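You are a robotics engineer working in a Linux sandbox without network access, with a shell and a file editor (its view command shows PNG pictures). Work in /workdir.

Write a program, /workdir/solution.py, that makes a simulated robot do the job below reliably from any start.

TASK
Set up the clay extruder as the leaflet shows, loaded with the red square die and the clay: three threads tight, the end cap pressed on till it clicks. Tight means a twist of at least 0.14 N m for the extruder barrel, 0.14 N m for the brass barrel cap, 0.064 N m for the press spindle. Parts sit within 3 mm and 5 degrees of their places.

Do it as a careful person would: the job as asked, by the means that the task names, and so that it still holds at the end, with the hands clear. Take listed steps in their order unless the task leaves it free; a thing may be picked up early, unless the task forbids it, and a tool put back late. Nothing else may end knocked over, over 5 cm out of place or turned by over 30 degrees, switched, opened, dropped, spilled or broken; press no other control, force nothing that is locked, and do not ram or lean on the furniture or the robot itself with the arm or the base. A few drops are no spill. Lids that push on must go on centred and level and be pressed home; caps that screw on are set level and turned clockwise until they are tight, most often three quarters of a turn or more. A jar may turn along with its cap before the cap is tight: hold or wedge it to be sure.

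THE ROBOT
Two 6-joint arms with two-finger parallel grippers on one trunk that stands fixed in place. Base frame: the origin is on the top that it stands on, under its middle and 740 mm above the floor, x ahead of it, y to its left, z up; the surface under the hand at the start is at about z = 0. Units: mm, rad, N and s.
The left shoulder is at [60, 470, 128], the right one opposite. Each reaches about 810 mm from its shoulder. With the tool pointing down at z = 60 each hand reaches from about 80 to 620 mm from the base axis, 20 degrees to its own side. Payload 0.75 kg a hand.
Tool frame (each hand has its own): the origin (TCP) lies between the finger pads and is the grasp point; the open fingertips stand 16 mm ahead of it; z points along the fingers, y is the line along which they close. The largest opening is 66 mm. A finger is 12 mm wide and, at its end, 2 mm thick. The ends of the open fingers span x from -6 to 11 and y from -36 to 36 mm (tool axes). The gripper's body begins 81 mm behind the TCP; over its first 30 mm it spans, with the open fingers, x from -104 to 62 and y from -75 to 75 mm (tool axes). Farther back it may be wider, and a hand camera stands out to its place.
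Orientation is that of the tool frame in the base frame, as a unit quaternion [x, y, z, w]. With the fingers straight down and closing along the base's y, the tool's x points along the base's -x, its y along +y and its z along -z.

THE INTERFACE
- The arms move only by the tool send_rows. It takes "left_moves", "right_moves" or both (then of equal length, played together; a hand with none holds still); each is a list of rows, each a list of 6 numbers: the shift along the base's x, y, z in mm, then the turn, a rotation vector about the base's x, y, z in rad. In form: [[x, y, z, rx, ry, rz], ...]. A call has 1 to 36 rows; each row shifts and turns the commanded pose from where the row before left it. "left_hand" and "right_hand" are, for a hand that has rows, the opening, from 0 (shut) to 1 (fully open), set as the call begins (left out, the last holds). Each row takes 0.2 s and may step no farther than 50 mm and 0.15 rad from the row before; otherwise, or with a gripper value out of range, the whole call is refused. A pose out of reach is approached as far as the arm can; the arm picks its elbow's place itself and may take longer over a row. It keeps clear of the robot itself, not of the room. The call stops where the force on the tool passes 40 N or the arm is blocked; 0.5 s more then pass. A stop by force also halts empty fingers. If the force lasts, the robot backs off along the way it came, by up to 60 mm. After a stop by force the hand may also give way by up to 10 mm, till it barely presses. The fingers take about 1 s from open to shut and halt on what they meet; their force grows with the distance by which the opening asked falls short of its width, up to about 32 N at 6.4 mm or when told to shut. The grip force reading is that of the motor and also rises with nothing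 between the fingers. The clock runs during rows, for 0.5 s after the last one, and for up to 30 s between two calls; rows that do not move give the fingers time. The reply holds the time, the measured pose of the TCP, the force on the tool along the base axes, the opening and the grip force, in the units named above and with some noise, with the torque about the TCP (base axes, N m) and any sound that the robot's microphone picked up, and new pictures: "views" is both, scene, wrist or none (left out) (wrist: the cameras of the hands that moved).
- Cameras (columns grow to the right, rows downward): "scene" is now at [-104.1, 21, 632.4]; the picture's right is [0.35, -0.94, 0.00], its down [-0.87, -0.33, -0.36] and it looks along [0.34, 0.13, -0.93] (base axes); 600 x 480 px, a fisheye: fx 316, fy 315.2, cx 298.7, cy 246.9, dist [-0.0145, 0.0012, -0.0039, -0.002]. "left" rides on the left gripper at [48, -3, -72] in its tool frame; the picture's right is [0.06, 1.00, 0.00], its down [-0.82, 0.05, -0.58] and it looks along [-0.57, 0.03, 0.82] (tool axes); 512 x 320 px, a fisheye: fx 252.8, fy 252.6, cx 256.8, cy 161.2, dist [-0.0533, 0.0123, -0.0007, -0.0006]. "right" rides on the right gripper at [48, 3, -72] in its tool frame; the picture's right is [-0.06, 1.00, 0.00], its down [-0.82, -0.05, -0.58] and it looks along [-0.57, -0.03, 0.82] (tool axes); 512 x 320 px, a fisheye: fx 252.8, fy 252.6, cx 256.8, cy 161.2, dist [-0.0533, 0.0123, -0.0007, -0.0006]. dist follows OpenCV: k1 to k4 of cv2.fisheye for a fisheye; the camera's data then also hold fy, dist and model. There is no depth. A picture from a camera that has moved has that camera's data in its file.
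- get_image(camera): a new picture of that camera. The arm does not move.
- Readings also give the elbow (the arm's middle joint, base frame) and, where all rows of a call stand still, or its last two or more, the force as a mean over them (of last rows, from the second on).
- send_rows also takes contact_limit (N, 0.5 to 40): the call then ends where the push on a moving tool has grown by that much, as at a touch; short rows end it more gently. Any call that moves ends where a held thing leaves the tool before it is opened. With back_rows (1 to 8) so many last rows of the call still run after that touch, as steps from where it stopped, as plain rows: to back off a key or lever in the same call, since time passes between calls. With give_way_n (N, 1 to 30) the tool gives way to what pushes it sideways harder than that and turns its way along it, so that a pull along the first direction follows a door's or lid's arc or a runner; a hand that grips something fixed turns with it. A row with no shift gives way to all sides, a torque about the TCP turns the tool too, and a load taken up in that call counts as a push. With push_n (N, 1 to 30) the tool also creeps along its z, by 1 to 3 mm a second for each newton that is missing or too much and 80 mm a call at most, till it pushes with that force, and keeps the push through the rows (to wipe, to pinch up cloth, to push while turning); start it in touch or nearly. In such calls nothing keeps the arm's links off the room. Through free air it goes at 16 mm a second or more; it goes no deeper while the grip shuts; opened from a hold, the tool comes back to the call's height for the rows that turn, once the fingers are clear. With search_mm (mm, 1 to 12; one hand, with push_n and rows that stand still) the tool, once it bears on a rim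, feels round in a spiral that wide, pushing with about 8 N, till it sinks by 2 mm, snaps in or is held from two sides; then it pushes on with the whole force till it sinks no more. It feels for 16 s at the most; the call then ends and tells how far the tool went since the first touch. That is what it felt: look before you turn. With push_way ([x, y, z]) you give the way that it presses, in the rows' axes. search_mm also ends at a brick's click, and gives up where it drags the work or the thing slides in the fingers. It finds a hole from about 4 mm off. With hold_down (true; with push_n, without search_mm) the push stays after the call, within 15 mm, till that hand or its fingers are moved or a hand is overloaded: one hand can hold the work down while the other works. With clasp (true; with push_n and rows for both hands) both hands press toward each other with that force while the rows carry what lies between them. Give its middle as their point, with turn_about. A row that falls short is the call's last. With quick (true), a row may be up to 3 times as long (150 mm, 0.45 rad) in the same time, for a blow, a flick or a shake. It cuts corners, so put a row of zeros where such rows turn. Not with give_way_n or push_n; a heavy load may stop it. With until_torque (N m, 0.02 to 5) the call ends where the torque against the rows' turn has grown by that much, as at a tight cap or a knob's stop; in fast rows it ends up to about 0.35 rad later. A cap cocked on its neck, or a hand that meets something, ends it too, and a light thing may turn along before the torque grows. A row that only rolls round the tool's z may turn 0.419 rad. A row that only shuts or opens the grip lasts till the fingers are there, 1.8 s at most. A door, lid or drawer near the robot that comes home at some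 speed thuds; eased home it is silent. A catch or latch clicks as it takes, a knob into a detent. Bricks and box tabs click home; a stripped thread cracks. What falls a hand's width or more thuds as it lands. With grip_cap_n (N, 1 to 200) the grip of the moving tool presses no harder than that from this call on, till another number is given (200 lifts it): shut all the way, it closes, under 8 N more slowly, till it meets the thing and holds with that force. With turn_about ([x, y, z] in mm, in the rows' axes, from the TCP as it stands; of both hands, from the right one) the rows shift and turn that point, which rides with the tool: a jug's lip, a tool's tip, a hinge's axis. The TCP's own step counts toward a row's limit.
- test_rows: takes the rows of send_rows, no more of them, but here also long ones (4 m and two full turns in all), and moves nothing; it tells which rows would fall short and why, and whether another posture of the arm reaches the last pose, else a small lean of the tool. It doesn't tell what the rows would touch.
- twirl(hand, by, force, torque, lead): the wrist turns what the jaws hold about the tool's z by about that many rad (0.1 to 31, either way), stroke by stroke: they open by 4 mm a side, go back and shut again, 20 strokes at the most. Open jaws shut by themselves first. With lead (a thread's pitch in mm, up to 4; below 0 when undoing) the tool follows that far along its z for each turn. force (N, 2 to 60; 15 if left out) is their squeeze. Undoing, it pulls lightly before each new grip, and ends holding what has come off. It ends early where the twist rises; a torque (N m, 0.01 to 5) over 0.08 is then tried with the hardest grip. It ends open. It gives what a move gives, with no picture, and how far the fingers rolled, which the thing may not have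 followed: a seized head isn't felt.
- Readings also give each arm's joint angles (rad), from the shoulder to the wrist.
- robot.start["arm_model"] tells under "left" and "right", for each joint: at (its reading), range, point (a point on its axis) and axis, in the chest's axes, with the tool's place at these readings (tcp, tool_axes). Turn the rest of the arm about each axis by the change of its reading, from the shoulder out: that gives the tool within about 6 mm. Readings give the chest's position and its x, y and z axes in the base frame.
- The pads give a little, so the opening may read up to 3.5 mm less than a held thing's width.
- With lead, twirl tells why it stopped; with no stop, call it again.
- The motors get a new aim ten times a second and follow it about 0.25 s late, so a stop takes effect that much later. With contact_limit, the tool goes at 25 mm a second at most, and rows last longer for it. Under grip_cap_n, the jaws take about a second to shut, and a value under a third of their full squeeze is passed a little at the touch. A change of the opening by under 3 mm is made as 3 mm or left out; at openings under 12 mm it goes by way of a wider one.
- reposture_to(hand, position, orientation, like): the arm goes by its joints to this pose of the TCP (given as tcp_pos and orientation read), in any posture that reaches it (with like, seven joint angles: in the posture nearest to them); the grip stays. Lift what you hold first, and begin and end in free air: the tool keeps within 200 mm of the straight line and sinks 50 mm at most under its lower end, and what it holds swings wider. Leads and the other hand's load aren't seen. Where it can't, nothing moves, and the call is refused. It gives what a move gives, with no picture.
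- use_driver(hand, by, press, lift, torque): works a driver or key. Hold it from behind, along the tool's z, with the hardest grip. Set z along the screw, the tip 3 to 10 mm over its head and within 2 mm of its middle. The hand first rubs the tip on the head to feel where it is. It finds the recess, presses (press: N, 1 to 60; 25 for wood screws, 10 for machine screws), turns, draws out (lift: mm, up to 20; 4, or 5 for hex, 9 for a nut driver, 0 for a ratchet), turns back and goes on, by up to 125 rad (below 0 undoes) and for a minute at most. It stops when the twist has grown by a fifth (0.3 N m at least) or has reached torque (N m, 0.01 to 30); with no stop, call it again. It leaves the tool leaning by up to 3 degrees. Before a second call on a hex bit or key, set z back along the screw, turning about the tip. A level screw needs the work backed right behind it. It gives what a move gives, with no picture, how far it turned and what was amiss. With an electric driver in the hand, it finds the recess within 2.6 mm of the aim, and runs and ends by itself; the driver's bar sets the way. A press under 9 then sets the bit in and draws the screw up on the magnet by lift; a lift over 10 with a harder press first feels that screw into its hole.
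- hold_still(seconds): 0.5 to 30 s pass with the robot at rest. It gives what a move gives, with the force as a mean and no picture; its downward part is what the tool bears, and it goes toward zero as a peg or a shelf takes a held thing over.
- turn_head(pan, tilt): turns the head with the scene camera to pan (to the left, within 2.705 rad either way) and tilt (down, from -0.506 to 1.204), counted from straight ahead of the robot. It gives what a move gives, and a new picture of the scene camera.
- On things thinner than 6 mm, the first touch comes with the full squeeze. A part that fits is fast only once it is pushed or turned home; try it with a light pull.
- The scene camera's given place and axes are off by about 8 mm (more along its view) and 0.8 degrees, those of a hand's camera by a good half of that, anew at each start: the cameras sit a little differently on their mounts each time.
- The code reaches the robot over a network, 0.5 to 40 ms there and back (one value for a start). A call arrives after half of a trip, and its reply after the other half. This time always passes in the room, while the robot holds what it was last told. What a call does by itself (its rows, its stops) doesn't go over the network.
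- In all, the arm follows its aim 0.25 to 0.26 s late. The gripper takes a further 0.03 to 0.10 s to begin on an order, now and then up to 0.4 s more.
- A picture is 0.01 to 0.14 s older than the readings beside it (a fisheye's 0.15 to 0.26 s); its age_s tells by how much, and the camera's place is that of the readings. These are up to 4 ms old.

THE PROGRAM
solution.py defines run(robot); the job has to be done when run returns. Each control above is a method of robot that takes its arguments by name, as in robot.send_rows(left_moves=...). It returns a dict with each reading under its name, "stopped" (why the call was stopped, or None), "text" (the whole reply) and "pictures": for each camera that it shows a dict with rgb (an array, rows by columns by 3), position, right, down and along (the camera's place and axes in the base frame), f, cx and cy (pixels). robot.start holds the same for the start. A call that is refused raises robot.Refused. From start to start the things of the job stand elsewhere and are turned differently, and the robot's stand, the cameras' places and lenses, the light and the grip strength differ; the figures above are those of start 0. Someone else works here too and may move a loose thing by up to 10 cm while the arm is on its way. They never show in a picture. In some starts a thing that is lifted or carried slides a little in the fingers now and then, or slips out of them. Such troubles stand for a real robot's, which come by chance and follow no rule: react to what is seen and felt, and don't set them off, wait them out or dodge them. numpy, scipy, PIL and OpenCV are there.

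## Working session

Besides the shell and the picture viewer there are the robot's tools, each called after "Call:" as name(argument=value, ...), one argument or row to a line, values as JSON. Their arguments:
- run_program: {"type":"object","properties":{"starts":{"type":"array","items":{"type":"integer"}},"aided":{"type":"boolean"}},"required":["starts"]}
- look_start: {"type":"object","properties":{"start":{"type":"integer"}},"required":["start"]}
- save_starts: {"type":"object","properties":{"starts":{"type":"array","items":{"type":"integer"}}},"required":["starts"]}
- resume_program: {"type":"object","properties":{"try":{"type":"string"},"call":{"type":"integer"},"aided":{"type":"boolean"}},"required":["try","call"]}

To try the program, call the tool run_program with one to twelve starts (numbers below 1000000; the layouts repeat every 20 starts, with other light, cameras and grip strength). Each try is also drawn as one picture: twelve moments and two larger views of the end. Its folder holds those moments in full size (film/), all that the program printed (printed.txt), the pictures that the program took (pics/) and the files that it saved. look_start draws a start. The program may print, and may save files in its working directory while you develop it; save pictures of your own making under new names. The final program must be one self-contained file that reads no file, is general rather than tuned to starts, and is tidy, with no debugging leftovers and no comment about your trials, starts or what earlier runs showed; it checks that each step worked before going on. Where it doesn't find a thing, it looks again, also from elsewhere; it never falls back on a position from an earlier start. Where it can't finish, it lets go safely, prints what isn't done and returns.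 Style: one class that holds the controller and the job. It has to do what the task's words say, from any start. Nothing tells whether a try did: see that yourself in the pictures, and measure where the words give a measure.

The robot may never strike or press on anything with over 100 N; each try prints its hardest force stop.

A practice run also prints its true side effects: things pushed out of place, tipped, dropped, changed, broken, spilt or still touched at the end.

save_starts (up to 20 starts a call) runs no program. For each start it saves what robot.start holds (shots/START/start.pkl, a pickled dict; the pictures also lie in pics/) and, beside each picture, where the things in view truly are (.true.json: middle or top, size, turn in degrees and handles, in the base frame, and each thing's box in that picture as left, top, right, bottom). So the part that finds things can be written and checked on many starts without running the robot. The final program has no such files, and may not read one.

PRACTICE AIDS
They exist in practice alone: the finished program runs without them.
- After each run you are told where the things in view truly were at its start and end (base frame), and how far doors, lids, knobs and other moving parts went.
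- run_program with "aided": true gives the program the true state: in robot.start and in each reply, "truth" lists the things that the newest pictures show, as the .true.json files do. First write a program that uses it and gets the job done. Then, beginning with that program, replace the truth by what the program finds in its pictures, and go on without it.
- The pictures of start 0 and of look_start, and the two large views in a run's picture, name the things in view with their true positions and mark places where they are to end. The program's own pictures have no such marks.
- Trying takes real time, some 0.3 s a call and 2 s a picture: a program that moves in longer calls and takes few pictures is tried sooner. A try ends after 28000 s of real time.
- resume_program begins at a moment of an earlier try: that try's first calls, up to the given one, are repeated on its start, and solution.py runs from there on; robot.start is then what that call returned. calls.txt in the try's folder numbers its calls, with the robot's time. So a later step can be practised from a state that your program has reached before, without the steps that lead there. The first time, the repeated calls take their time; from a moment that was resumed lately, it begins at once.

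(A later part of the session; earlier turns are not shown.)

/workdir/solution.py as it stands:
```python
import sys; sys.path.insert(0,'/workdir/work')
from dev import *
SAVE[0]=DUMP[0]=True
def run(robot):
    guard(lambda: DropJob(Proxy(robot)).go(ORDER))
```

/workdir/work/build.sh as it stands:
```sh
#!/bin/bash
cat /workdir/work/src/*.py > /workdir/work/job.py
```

```bash
cd /workdir/work; ls; wc -l src/*.py
```

```text
V.pkl
V2.pkl
V3.pkl
__pycache__
a.png
b.png
ba.py
ba2.py
bestfit.py
build.sh
cam.py
col.py
core.py
dev.py
devsol.sh
drops.py
dropsol.sh
e1.py
e10.py
e11.py
e2.py
e3.py
e4.py
e5.py
e6.py
e7.py
e8.py
e9.py
ed.py
final.sh
final_v1.py
fing.py
fing2.py
fr.py
job.py
job_old2.py
kin.py
kin2.py
lag.py
lf.py
lg
lib0.py
m.py
m2.py
m3.py
m4.py
mkset.py
mont.py
mounts.pkl
off.py
r0.txt
r1.txt
refine.py
s0.txt
s1.txt
s2.txt
s3.txt
sag.py
sb
sc0.png
sc1.png
sc2.png
sc3.png
sc4.png
sd
selfc.py
set.pkl
show.sh
sm
src
src_old1
src_old2
src_old3
src_old4
src_old5
src_old6
st_first.py
st_grip.py
st_lower.py
stand.py
t1.py
t1.txt
t2.py
t2.txt
t_bar.py
t_col.py
t_det.py
t_fit.py
t_fit2.py
t_lie.py
t_one.py
t_plan.py
t_rec.py
t_ref.py
t_right.py
t_survey.py
t_travel.py
tight.py
top.py
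truth.json
tune2.py
tune3.py
  102 src/00_geometry.py
  137 src/10_shapes.py
  173 src/20_things.py
  228 src/30_vision.py
  116 src/40_arm.py
  280 src/50_motion.py
  273 src/60_seeing.py
  282 src/70_handling.py
  179 src/80_fitting.py
  130 src/90_job.py
 1900 total
```

```bash
cd /workdir/work; cat final.sh devsol.sh dropsol.sh sd sb sm; ls /workdir; ls /workdir/tries | tail -20
```

```text
#!/bin/bash
# writes the self-contained program
cd /workdir/work; ./build.sh; grep -v 'self\.trace2\?(' job.py > /workdir/solution.py; awk 'length>120{print FILENAME": "FNR" too long"}' /workdir/solution.py
#!/bin/bash
cd /workdir/work; ./build.sh; cat > /workdir/solution.py <<'E'
import sys; sys.path.insert(0,'/workdir/work')
from dev import *
def run(robot):
    guard(Dev(Proxy(robot)).run)
E
#!/bin/bash
cd /workdir/work; ./build.sh; cat > /workdir/solution.py <<F
import sys; sys.path.insert(0,'/workdir/work')
from dev import *
SAVE[0]=DUMP[0]=${2:-True}
def run(robot):
    guard(lambda: DropJob(Proxy(robot)).go($1))
F
#!/bin/bash
# sd run start... : compact drop-test log
r=$1; shift
for s in "$@"; do echo == $s; grep -E "SETBACK|DROP|UPSET|EXAM|RESULT|Trace|Error" /workdir/runs/${r}_start$s/log.txt | sed -E 's/array//g; s/; the commanded pose[^<]*/ /; s/([0-9])\.[0-9]*/\1/g; s/, \[[-0-9, ]+\]\)/)/; s/[][(),]/ /g; s/ +/ /g; s/ <.*//; s/SETBACK //; s/the (left|right) arm was stopped: stopped in row [0-9]+ //' | awk '$2=="DROP"{cur=$3} /on purpose/{next} $2=="UPSET"&&$3!=cur{next} {k=$0; sub(/^ *[0-9]+ /,"",k); if(!(k in seen)) print; seen[k]=1}' | cut -c1-100; done
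#!/bin/bash
# sb run : setbacks per start
for d in /workdir/runs/$1_start*; do echo == ${d##*start}; grep -E "SETBACK|Trace" $d/log.txt | sed -E 's/; the commanded pose[^<]*/ /; s/advance advance/adv/; s/take take/take/; s/ +/ /g; s/SETBACK //; s/the (left|right) arm was stopped: stopped in row [0-9]+ //' | cut -c1-140 | awk '{k=$0; sub(/^\[[0-9]+\] /,"",k); if(k!=p) print; else n++; p=k} END{if(n) print "(+"n" repeats)"}' | head -${N:-6}; done
#!/bin/bash
# sm run start... : short summary of logs
r=$1; shift
for s in "$@"; do echo == $s; grep -E "${P:-SETBACK|INSPECT|TOOK|SLID|LOWER|TIGHT|STOP|SOUND|Trace|NOTE}" /workdir/runs/${r}_start$s/log.txt | sed -E 's/ F\[[^]]*\] T\[[^]]*\]//; s/ stand \[.*//; s/; the commanded pose.*//; s/advance advance/adv/; s/ +/ /g' | cut -c1-${W:-170}; done
pics
runs
shots
solution.py
start0
workls: cannot access '/workdir/tries': No such file or directory
```

```bash
cd /workdir/work; cat src/20_things.py src/60_seeing.py
```

```text
# ---------------------------------------------------------------- the things

def kind(solids, patch, colour, spread, folds=0):
    """A thing as it stands on the table.

    patch is the solid that shows its colour: brightness, red and blue as logarithms against the table.
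    folds is its rotational symmetry (0: round).
    """
    yaws = [0.0] if patch.kind == 'tube' else span(min(np.pi / folds, TURN / 4), TURN / 36)
    return Record(solids=solids, patch=[patch], colour=colour, spread=spread, folds=folds, rest=pose(),
                  height=max(solid.high for solid in solids), level=0.3 * patch.low + 0.7 * patch.high,
                  yaws=yaws, flips=[0.0], fallen=False)


STAND = ([box(-110.2, 59.2, -61.6, 61.6, 0, 8), box(-25.4, 23.8, 27.5, 37.7, 8, 50),
          box(-25.4, 23.8, -37.7, -27.5, 8, 50), box(35, 42.6, -25.8, 25.8, 8, 21),
          tube(41, 50, 60, 12.8), tube(22.8, 60, 68, 18.7)]
         + [prism(ngon(6, 6, TURN / 12, middle), 8, 11.8) for middle in lattice((-96.1, 46.2), (-49.2, 49.2))])
TRAY = [prism(rounded(65, 25, 5), 0, 18, sharp=False), mark(rounded(62.5, 22.5, 3), 18)]
DIE = tube(17.75, 0, 18)
WHEEL = [prism(ngon(16, np.tile([25.7, 28.8], 8)), 0, 14, sharp=False), mark(ngon(6, 6.05, TURN / 4), 14)]
SPINDLE = [tube(5, 1.5, 50.1), tube(10.7, 50.1, 65.4), prism(ngon(6, 5.6), 65.4, 79.8), tube(3.4, 79.8, 88.6)]
BLOCK = box(-30, 30, -30, 30, 0, 32)
SPINDLE_IN_BLOCK = 6.0
IN_BLOCK = (0.4, 0.4, 0.2, 0.03, 0.03, 0.1)
LEAFLET_LEAN = np.arctan2(145, 265)
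LEAFLET_FACE = pose((-86, 0, 0), about(1, LEAFLET_LEAN - TURN / 4))
LEAFLET_SHEET = box(0, 302, -210, 210, -1, 0)
LEAFLET_GROUND = [box(-95, 600, -225, 225, -1, 300)]

KINDS = {
    'stand': kind(STAND, STAND[0], (-0.36, -0.44, -0.02), (0.3, 0.16, 0.12), folds=1),
    'tray': kind(TRAY, TRAY[0], (0.4, -0.05, 0.11), (0.16, 0.07, 0.08), folds=2),
    'block': kind([BLOCK], BLOCK, (0.1, 0.13, -0.19), (0.25, 0.06, 0.08), folds=4),
    'cap': kind([tube(28.8, 1, 14.9), tube(15.85, 14.9, 36, 6.4), mark(ngon(36, 24.3), 1)], tube(28, 0, 15),
                (-0.35, 0.17, -0.62), (0.3, 0.09, 0.17)),
    'wheel': kind(WHEEL, tube(27, 0, 14), (-0.72, -0.05, 0.14), (0.22, 0.07, 0.09), folds=2),
    'barrel': kind([tube(27.7, 1, 11, 23), tube(23.15, 11, 88, 18.2)], tube(17.5, 88, 88),
                   (-0.72, -0.04, 0.11), (0.3, 0.07, 0.09)),
    'clay': kind(bevelled(17.6, 50, 2), tube(17.5, 0, 49), (-0.15, 0.37, -0.09), (0.25, 0.08, 0.07)),
    'die': kind(bevelled(18, 18, 1) + [mark(ngon(4, 9.2), 18)], DIE, (-0.17, 0.65, 0.04), (0.27, 0.16, 0.07), folds=4),
    'round die': kind([DIE], DIE, (-0.15, -0.28, 0.45), (0.27, 0.11, 0.14)),
    'triangle die': kind([DIE], DIE, (0.0, 0.1, -0.58), (0.25, 0.07, 0.16)),
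    'piston': kind(bevelled(18.1, 12.2, 1) + bevelled(7, 32.2, 1.5, 10.7), tube(18.1, 0, 12),
                   (0.36, -0.05, 0.11), (0.2, 0.07, 0.08)),
    'end cap': kind([tube(10, 1, 13.5), mark(ngon(20, 8), 15.5), mark(ngon(12, 3.6), 1)], tube(10, 0, 14),
                    (-0.11, 0.51, -0.17), (0.25, 0.11, 0.07)),
    'spindle': kind(SPINDLE, SPINDLE[1], (-0.2, -0.04, 0.1), (0.35, 0.06, 0.07), folds=6),
}


def fall_of(leans, height, width):
    """How a part may lie once it has fallen, and how it is turned back.

    leans gives for each angle (degrees) by which it may lie tipped the angle at which the hand lets it go again.
    Meanwhile it is gripped at this height of its axis, where it is so wide.
    """
    return Record(leans={np.radians(tip): np.radians(lean) for tip, lean in leans.items()}, height=height, width=width)


FALLS = {
    'die': fall_of({90: 40}, 9, 36),
    'barrel': fall_of({93.3: 17, 180: 105}, 52, 46.3),
    'clay': fall_of({90: 14}, 33, 35),
    'piston': fall_of({120: 46, 90: 30}, 6, 36.2),
    'cap': fall_of({121: 48, 180: 125}, 8, 57.6),
    'spindle': fall_of({84: 0, 0: 0}, 58, 21.4),
    'end cap': fall_of({90: 33, 180: 115}, 7.5, 20),
}
GLEAM, GLEAM_SPREAD = (0.1, -0.08, 0.16), (1.0, 0.07, 0.055)


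def tipped(name, tip):
    """A part's pose when it is tipped so far and touches the table, with its middle over the origin."""
    turned = pose(turn=about(1, tip)) @ standing(z=-KINDS[name].height / 2)
    return raised(turned, -apply(turned, outline(KINDS[name].solids, UP, 2)[0])[:, 2].min()) if tip else pose()


def settled(name, where):
    """The pose into which a part rocks when it is let go on the table at a lean."""
    tips = [tip for tip in FALLS[name].leans if tip < tip_of(where) + 0.1] if name in FALLS else []
    after = standing(yaw=yaw_of(where)) @ tipped(name, max(tips, default=0))
    pivot = min(outline(KINDS[name].solids, UP, 2)[0], key=lambda point: where[2, :3] @ point)
    return pose((apply(where, pivot) - apply(after, pivot)) * (1, 1, 0)) @ after


def variants(name, upset):
    """The kinds of thing that a part may be on the table. Steel that has fallen mirrors the table but for a gleam."""
    if name != 'spindle':
        yield KINDS[name]
    for tip in FALLS[name].leans if upset and name in FALLS else ():
        thing = Record(**{**vars(KINDS[name]), 'patch': KINDS[name].solids, 'rest': tipped(name, tip), 'fallen': True})
        thing.level = apply(thing.rest, thing.height / 2 * UP)[2]
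        if 0 < tip < 3:
            thing.yaws, thing.flips = span(TURN / 4, TURN / 36), [0.0, np.pi]
        if name in ('barrel', 'spindle'):
            thing.patch, thing.colour, thing.spread = [tube(breadth(name) / 2, 0, thing.height)], GLEAM, GLEAM_SPREAD
        yield thing


def on_table(name, where, doubt):
    """How doubtful the pose of a thing is that is on the table within about so many mm of a pose."""
    if not upright(where):
        return doubt, doubt, 0.4, 0.002, 0.01, 0.1
    return doubt, doubt, 0.2, 0.002, 0.002, 0.25 if name == 'wheel' else 0.1 if KINDS[name].folds else 1e-4


def on_extruder(name):
    """How doubtful the pose of a part is that has been set on the extruder."""
    if name == 'tray':
        return 4, 2, 0.3, 0.005, 0.005, 0.04
    return 0.5, 0.5, 3 if name == 'die' else 0.7, 0.015, 0.015, 0.1 if KINDS[name].folds else 1e-4


def breadth(name):
    """How far a thing reaches from its axis."""
    return norm(outline(KINDS[name].solids, UP, 16)[0][:, :2], axis=1).max()


def step_of(tips, width, force, rims, rest, seat, ways=0, behind=0.0, pitch=0.0, twist_needed=0.0):
    """How a part is gripped and fitted.

    tips: height of the fingertips above its foot; ways: the number of ways round to grip it (0: any);
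    behind: how far behind its middle it is gripped. The heights of its foot on the extruder: rims, where it
    can bear on an edge on its way down; rest, where the hand sets it down; seat, where it ends.
    """
    return Record(tips=tips, width=width, force=force, rims=rims, rest=rest, seat=seat, ways=ways, behind=behind,
                  pitch=pitch, twist_needed=twist_needed)


STEPS = {
    'tray': step_of(10.5, 50, 28, [8], 8, 8, ways=2, behind=32),
    'die': step_of(9, 36, 32, [68], 61, 60),
    'barrel': step_of(60, 46.3, 32, [68], 66, 60, pitch=2, twist_needed=0.14),
    'clay': step_of(36, 35, 5, [148], 114, 78),
    'piston': step_of(15, 14, 32, [148], 133, 128),
    'cap': step_of(19, 31.7, 32, [148], 145, 139, pitch=2, twist_needed=0.14),
    'spindle': step_of(51, 21.4, 32, [175], 174, 162, pitch=3, twist_needed=0.064),
    'wheel': step_of(3.5, 56, 28, [251, 242], 228, 228, ways=8),
    'end cap': step_of(4.2, 20, 28, [251], 244.5, 242.5),
}
ORDER = tuple(STEPS)
BYSTANDERS = ('round die', 'triangle die')
STEPS.update(dict.fromkeys(BYSTANDERS, STEPS['die']))
TILTS = (0.0, 0.13, 0.26, 0.39, 0.52, -0.26, -0.45)
RIGHTING_TILTS = (-0.55, -0.38, -0.2, 0.0, 0.3, 0.55, 0.75, 0.95)
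ASIDE_TURNS = np.linspace(0, TURN, 24, endpoint=False)
TRAY_SEAT, TRAY_SLIDE = -30.3, 84.0
TRAY_LANE = [box(-195, -100, -42, 42, 0, 100)]
TABLE = [box(-2000, 2000, -2000, 2000, -100, 0)]
BEYOND_WORK_AREA = [box(-900, 900, -900, -630, 0, 900), box(440, 900, -900, 900, 0, 900),
                    box(320, 440, -900, 900, 0, 120)]
TABLE_POINTS = lattice(np.arange(40, 480, 8), np.arange(-440, 440, 8), [0])
EXACT = (0.15, 0.15, 0.15, 0.001, 0.001, 0.001)
FASTENED = ('barrel', 'cap', 'spindle', 'end cap')
FREE_TWIST = 0.06
PECKS = np.vstack([np.zeros((2, 3)), np.c_[ngon(5, 1.8)[[0, 2, 4, 1, 3]], np.zeros(5)]])


def resting(name, yaw=0.0):
    """Where the hand sets a part down, in the stand's axes, for one turn or many."""
    return pose((TRAY_SEAT * (name == 'tray'), 0, STEPS[name].rest), about(2, yaw))


def entering(name, yaw=0.0):
    """Where a part's fitting begins."""
    return pose(((TRAY_SEAT - TRAY_SLIDE) * (name == 'tray'), 0, STEPS[name].rims[0] + 6), about(2, yaw))


def headroom(name):
    """How far over its grasp the hand clears a part."""
    return KINDS[name].height - STEPS[name].tips + 10

    # -------- seeing

    def bare_view(self, arm):
        self.send(arm, [STILL], views='wrist')
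        return make_view(self.reply['pictures'][arm.name])

    def hand_view(self, arm):
        """A picture by the hand's camera, with the fingers masked."""
        view = self.bare_view(arm)
        joints = self.posture(arm)
        keep = np.r_[np.ones(9), np.full(6, np.exp(-norm(joints - arm.seen_from) / 0.6))]
        arm.state, arm.seen_from = keep * arm.state, joints
        arm.cov = np.outer(keep, keep) * arm.cov + np.diag((1.01 - keep ** 2) * np.r_[np.zeros(9), LOCAL_ERROR] ** 2)
        view.eye, view.camera = arm, lambda state: self.tool(arm, joints, state) @ arm.mount
        view.mask |= finger_mask(view, arm.mount, self.opening(arm))
        return view

    def head_view(self, pan):
        """A picture by the head's camera, with the robot's own body masked."""
        self.reply = self.robot.turn_head(pan=pan, tilt=1.2)
        view = make_view(self.robot.get_image(camera='scene')['pictures']['scene'])
        view.eye, view.camera = self.head, lambda state: view.given @ twist(state)
        back = inv(view.camera(self.head.state))
        for arm in self.arms:
            middles, radii = self.balls(arm, self.posture(arm), self.opening(arm))
            middles = apply(back, middles[0])
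            sizes = view.focal[0] * (radii + 8) / norm(middles, axis=1)
            for pixel, size in zip(project(view, middles), sizes):
                cv2.circle(view.mask, (int(pixel[0]), int(pixel[1])), int(size), 1, -1)
            view.mask |= silhouette(view, back @ standing(*arm.shoulder[:2]), [tube(108, 0, 60)])
        view.mask |= silhouette(view, back, [tube(52, 0, 80)])
        return view

    @staticmethod
    def cover(view, things):
        """Masks things that are known."""
        for solids, where in things:
            view.mask |= silhouette(view, inv(view.camera(view.eye.state)) @ where, solids)

    def register(self, view, solids, where, doubt, reaches, others=()):
        """Fits solids at about a pose, and the camera's own state with them. The doubt is that of the pose."""
        size, back = len(view.eye.state), inv(view.camera(view.eye.state))
        level = standing(*where[:3, 3], yaw_of(where))
        tip = inv(level) @ where

        def place(state):
            return inv(view.camera(state[:size])) @ level @ twist(state[size:]) @ tip

        cov = np.diag(np.r_[np.zeros(size), doubt] ** 2)
        cov[:size, :size] = view.eye.cov
        near = [(some, back @ at) for some, at in others if norm((at - where)[:2, 3]) < 220]
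        result = fit(view, solids, place, np.r_[view.eye.state, np.zeros(6)], cov, reaches, near)
        result.pose, result.frame = level @ twist(result.state[size:]) @ tip, place(result.state)
        return result

    @staticmethod
    def learn(view, result):
        """Keeps what a good fit tells about the camera."""
        size = len(view.eye.state)
        view.eye.state, view.eye.cov = result.state[:size], result.cov[:size, :size]

    def fit_mount(self, arm):
        """Finds how the hand's camera sits, from the fingers' edges at three openings."""
        state, cov = np.zeros(6), np.diag([3, 3, 5, 0.005, 0.005, 0.005]) ** 2
        for opening in (40, 20, FULL_OPENING):
            self.set_fingers(arm, opening)
            view = self.bare_view(arm)
            result = fit(view, finger_edges(self.opening(arm)), lambda some: inv(nominal_mount(arm.side) @ twist(some)),
                         state, cov, (7, 4, 3, 2))
            if result.found > 0.6:
                state, cov = result.state, result.cov
        arm.mount = nominal_mount(arm.side) @ twist(state)

    def sight_stand(self, view, reaches=(5, 3, 2, 2)):
        """Corrects the camera's state by the extruder as it stands. Tells whether that was seen."""
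        result = self.register(view, self.stack(), self.stand, EXACT, reaches, self.things(skip=('stand',)))
        if result.found > 0.45:
            self.learn(view, result)
        return result.found > 0.45

    def viewpoints(self, arm, points, distances, floor):
        """Postures well above a height from which the hand's camera sees most of some points, best first."""
        target, back = np.mean(points, 0), inv(self.stand)
        azimuths = np.arctan2(*(target - arm.shoulder)[1::-1]) + span(1.6, 0.4)
        options = lattice(azimuths, (0, 0.25, 0.5, 0.75), distances)
        cameras = pose(target, pointing(options[:, 0], options[:, 1]) @ arm.mount[:3, :3] @ about(0, 0.2))
        cameras = cameras @ pose(np.outer(-options[:, 2], UP))
        joints = self.postures(arm, cameras @ inv(arm.mount))
        cost = awkwardness(joints) + options[:, 2] / 100
        obstacles = self.obstacles(arm) + [(TABLE, standing(z=floor))]
        cost[self.clearance(arm, joints, FULL_OPENING, obstacles) < 40] = np.inf
        seen = np.isfinite(cost) * [np.mean(~hidden(self.stack(), apply(back, points), eye))
                                    for eye in apply(back, cameras[:, :3, 3])]
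        cost[seen < 0.7 * seen.max()] = np.inf
        return joints[np.argsort(cost)[:np.isfinite(cost).sum()]]

    def look_round(self, arm, points, distances, count, floor=70):
        """Yields pictures of some points from postures that differ as much as can be."""
        self.park(self.other(arm))
        options, used = self.viewpoints(arm, points, distances, floor), []
        for _ in range(min(count, len(options))):
            novelty = np.min([norm(options - old, axis=1) for old in used], 0) if used else 0
            used.append(options[np.argmax(novelty - np.linspace(0, 0.5, len(options)))])
            try:
                self.travel(arm, used[-1])
            except RuntimeError:
                continue
            if self.opening(arm) < FULL_OPENING - 3:
                self.set_fingers(arm, FULL_OPENING)
            yield self.hand_view(arm)

    def calibrate(self, arm):
        """Learns how the hand's camera sits and, from the stand, the errors of the arm's readings."""
        self.fit_mount(arm)
        seen = 0
        for view in self.look_round(arm, apply(self.stand, [(-90, 0, 10), (60, 0, 60)]), (210, 250, 290), 8):
            seen += self.sight_stand(view, (9, 7, 5, 3, 2, 2))
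            if seen == 4:
                arm.calibrated = True
                return
        raise RuntimeError(f'the {arm.name} hand does not see the stand')

    def measure(self, view, name, doubt):
        """Corrects a thing's place by a hand's picture. Tells whether it was seen there."""
        thing, others = KINDS[name], self.things(skip=(name,))
        result = self.register(view, thing.solids, self.places[name], doubt, (4, 3, 2, 2), others)
        if result.found > 0.4 and name in ('die', 'wheel', 'spindle') and upright(result.pose):
            result = self.register(view, thing.solids, self.turned_right(view, thing, result), doubt, (3, 2, 2), others)
        if result.found > 0.5:
            self.learn(view, result)
            self.places[name] = result.pose
        return result.found > 0.5

    @staticmethod
    def turned_right(view, thing, result):
        """The fitted pose, turned so that the thing's hole or hexagon lies on the picture's edges."""
        yaws, shifts = span(np.pi / thing.folds, 0.04), lattice(span(0.4, 0.4), span(0.4, 0.4), [0])
        frames = result.frame @ pose(turn=about(2, yaws))
        scores = sum(np.array([shift_scores(view, frame, [solid], shifts, 0.8, [(thing.solids, frame)]).max()
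                               for frame in frames]) for solid in thing.solids if solid.kind != 'tube')
        return result.pose @ standing(yaw=yaws[scores.argmax()])

    # -------- finding things

    def possible(self, thing, points):
        """Tells at which points a thing may be. None has fallen where the head sees what it saw at first."""
        fine = room(self.body() + [(LEAFLET_GROUND, self.leaflet)], points) > (16 if thing.fallen else 4)
        if thing.fallen:
            first, last = self.overviews[0], self.overviews[-1]
            pixels = project(last, apply(inv(last.camera(self.head.state)), points))
            fine &= read_at(changed(first.tones, last.tones) | last.mask, pixels, 1) > 0
        return fine

    def distrust(self, name, where):
        """What speaks against a thing's pose: that it was taken to be so before, and was not."""
        return 0.15 * sum(other == name and alike(old, where) for other, old in self.refuted)

    def seek(self, view, name):
        """Where a thing is on the table by its colour and its edges, or None. It may lie if it has been upset."""
        best, least = None, 0.75
        for thing in variants(name, name in self.upset):
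            for peak in colour_peaks(view, thing, self.possible, 4):
                result = self.register(view, thing.solids, peak, on_table(name, peak, 4), (4, 3, 2, 2))
                colour = colour_score(view, result.frame, thing)
                score = result.found + 0.6 * colour - self.distrust(name, result.pose)
                if colour > 0.2 and score > least:
                    best, least = result.pose, score
        return best

    def note(self, view, names):
        """Notes the places of those of the things that a picture shows. Gives the names of the others."""
        self.cover(view, self.things(skip=names))
        for name in list(names):
            where = self.seek(view, name)
            if where is not None and room(self.things(skip=[*names, 'spindle']), where[:3, 3] + 4 * UP) > 0:
                self.put(name, where)
                self.cover(view, [(KINDS[name].solids, where)])
                names = [other for other in names if other != name]
        return names

    def recognise(self, view, name, middle):
        """The pose of a part that stands or lies any way round at about a point, or None."""
        others, best, least = self.things(skip=(name,)), None, 0
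        for thing in variants(name, True):
            for yaw in np.add.outer(thing.yaws[::2], thing.flips).flat:
                guess = standing(*middle[:2], 0, yaw) @ thing.rest
                result = self.register(view, thing.solids, guess, on_table(name, guess, 10), (6, 4, 3, 2), others)
                score = result.merit + result.found + 0.1 * upright(guess) - self.distrust(name, result.pose)
                if result.found > 0.55 and score > least and colour_score(view, result.frame, thing) > 0.1:
                    best, least = result.pose, score
        return best

    def identify(self, name):
        """Looks closely at a part that has been upset, to see where it is and which way up."""
        middle = apply(self.places[name], KINDS[name].height / 2 * UP)
        arms = sorted(self.arms, key=lambda arm: -arm.side * middle[1])
        looks = (self.look_round(arm, [middle], (130, 160, 200, 250), 2, 2 * middle[2]) for arm in arms)
        for view in chain.from_iterable(looks):
            self.sight_stand(view)
            where = self.recognise(view, name, middle)
            if where is not None:
                return self.put(name, self.handiest(name, where) if tip_of(where) > 3 else where)
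        self.forget(name)
        raise RuntimeError(f'the {name} is not where it seemed to be')

    def put(self, name, where):
        """Notes a thing's place on the table; the spindle goes with its block till it is drawn out."""
        self.places[name] = grounded(where) if upright(where) else where
        self.first_places.setdefault(name, self.places[name])
        if name == 'block' and self.spindle_in_block:
            self.places['spindle'] = raised(self.places[name], SPINDLE_IN_BLOCK)

    def forget(self, name):
        """Drops the place of a thing that was not seen there, unless it is fast on the extruder."""
        if name not in self.fastened and self.wound.get(name, 0) < 0.9 * TURN:
            self.wound.pop(name, None)
            self.upset.add(name)
            self.refuted.append((name, self.places.pop(name)))
        if name == 'block' and self.spindle_in_block:
            del self.places['spindle']

    def find_leaflet(self, view):
        """The pose at which the leaflet's sheet best covers what is white."""
        white = view.tones[..., 0] > np.median(table_tones(view)[..., 0]) + 0.25
        paper = np.where(view.mask, 0.4, cv2.morphologyEx(white.astype(np.uint8), cv2.MORPH_CLOSE, np.ones((7, 7))))
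        back = inv(view.camera(self.head.state))
        sheet = apply(LEAFLET_FACE, lattice(np.linspace(-60, 360, 29), np.linspace(-270, 270, 37), [0]))
        inside = distance([LEAFLET_SHEET], apply(inv(LEAFLET_FACE), sheet)) < 0.1
        best = np.array([600.0, 0.0, 0.0])
        for steps in ((32, 60, 0.12), (8, 12, 0.03), (2, 3, 0.01)):
            options = best + lattice(*(span(5 * step, step) for step in steps))
            points = np.array([apply(back @ standing(x, y, 0, yaw), sheet) for x, y, yaw in options])
            best = options[(read_at(paper, project(view, points)) @ (2.0 * inside - 1)).argmax()]
        return standing(best[0], best[1], 0, best[2])

    def survey(self):
        """Finds the stand and the loose things with the head's camera. What is hidden now keeps its place."""
        names = self.loose()
        for pan in (0.0, 0.6, -0.6):
            view = self.head_view(pan)
            if not pan:
                self.overviews[1:] = [view]
            if self.stand is None:
                self.leaflet = self.find_leaflet(view)
                found = self.seek(view, 'stand')
                self.stand = None if found is None else grounded(found)
            if self.stand is not None:
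                self.sight_stand(view, (3, 2, 2))
                names = self.note(view, names)
            if not self.missing():
                break
        if self.stand is None:
            raise RuntimeError('the stand is not seen')

    def loose(self):
        """The things that should be on the table by themselves."""
        others = ['stand', *self.fitted] + ['spindle'] * self.spindle_in_block
        return [name for name in KINDS if name not in others and not self.mounted(name)]

    def missing(self):
        return [name for name in self.loose() if name not in self.places]

    def search(self):
        """Looks for missing things with the hands' cameras: where they were, behind the extruder, and all over."""
        before = [self.first_places[name][:3, 3] for name in self.missing() if name in self.first_places]
        behind = self.stand[:3, 3] * (1 + 110 / norm(self.stand[:3, 3]))
        for target in [*before, behind, *lattice((400, 220, 60), (150, -150, 330, -330), [0])]:
            for arm in sorted(self.arms, key=lambda some: -some.side * target[1])[:1 + (target is behind)]:
                if any(name not in self.fitted and name not in self.places for name in ORDER):
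                    for view in self.look_round(arm, [target], (260, 300), 1):
                        self.sight_stand(view)
                        self.note(view, self.missing())
```

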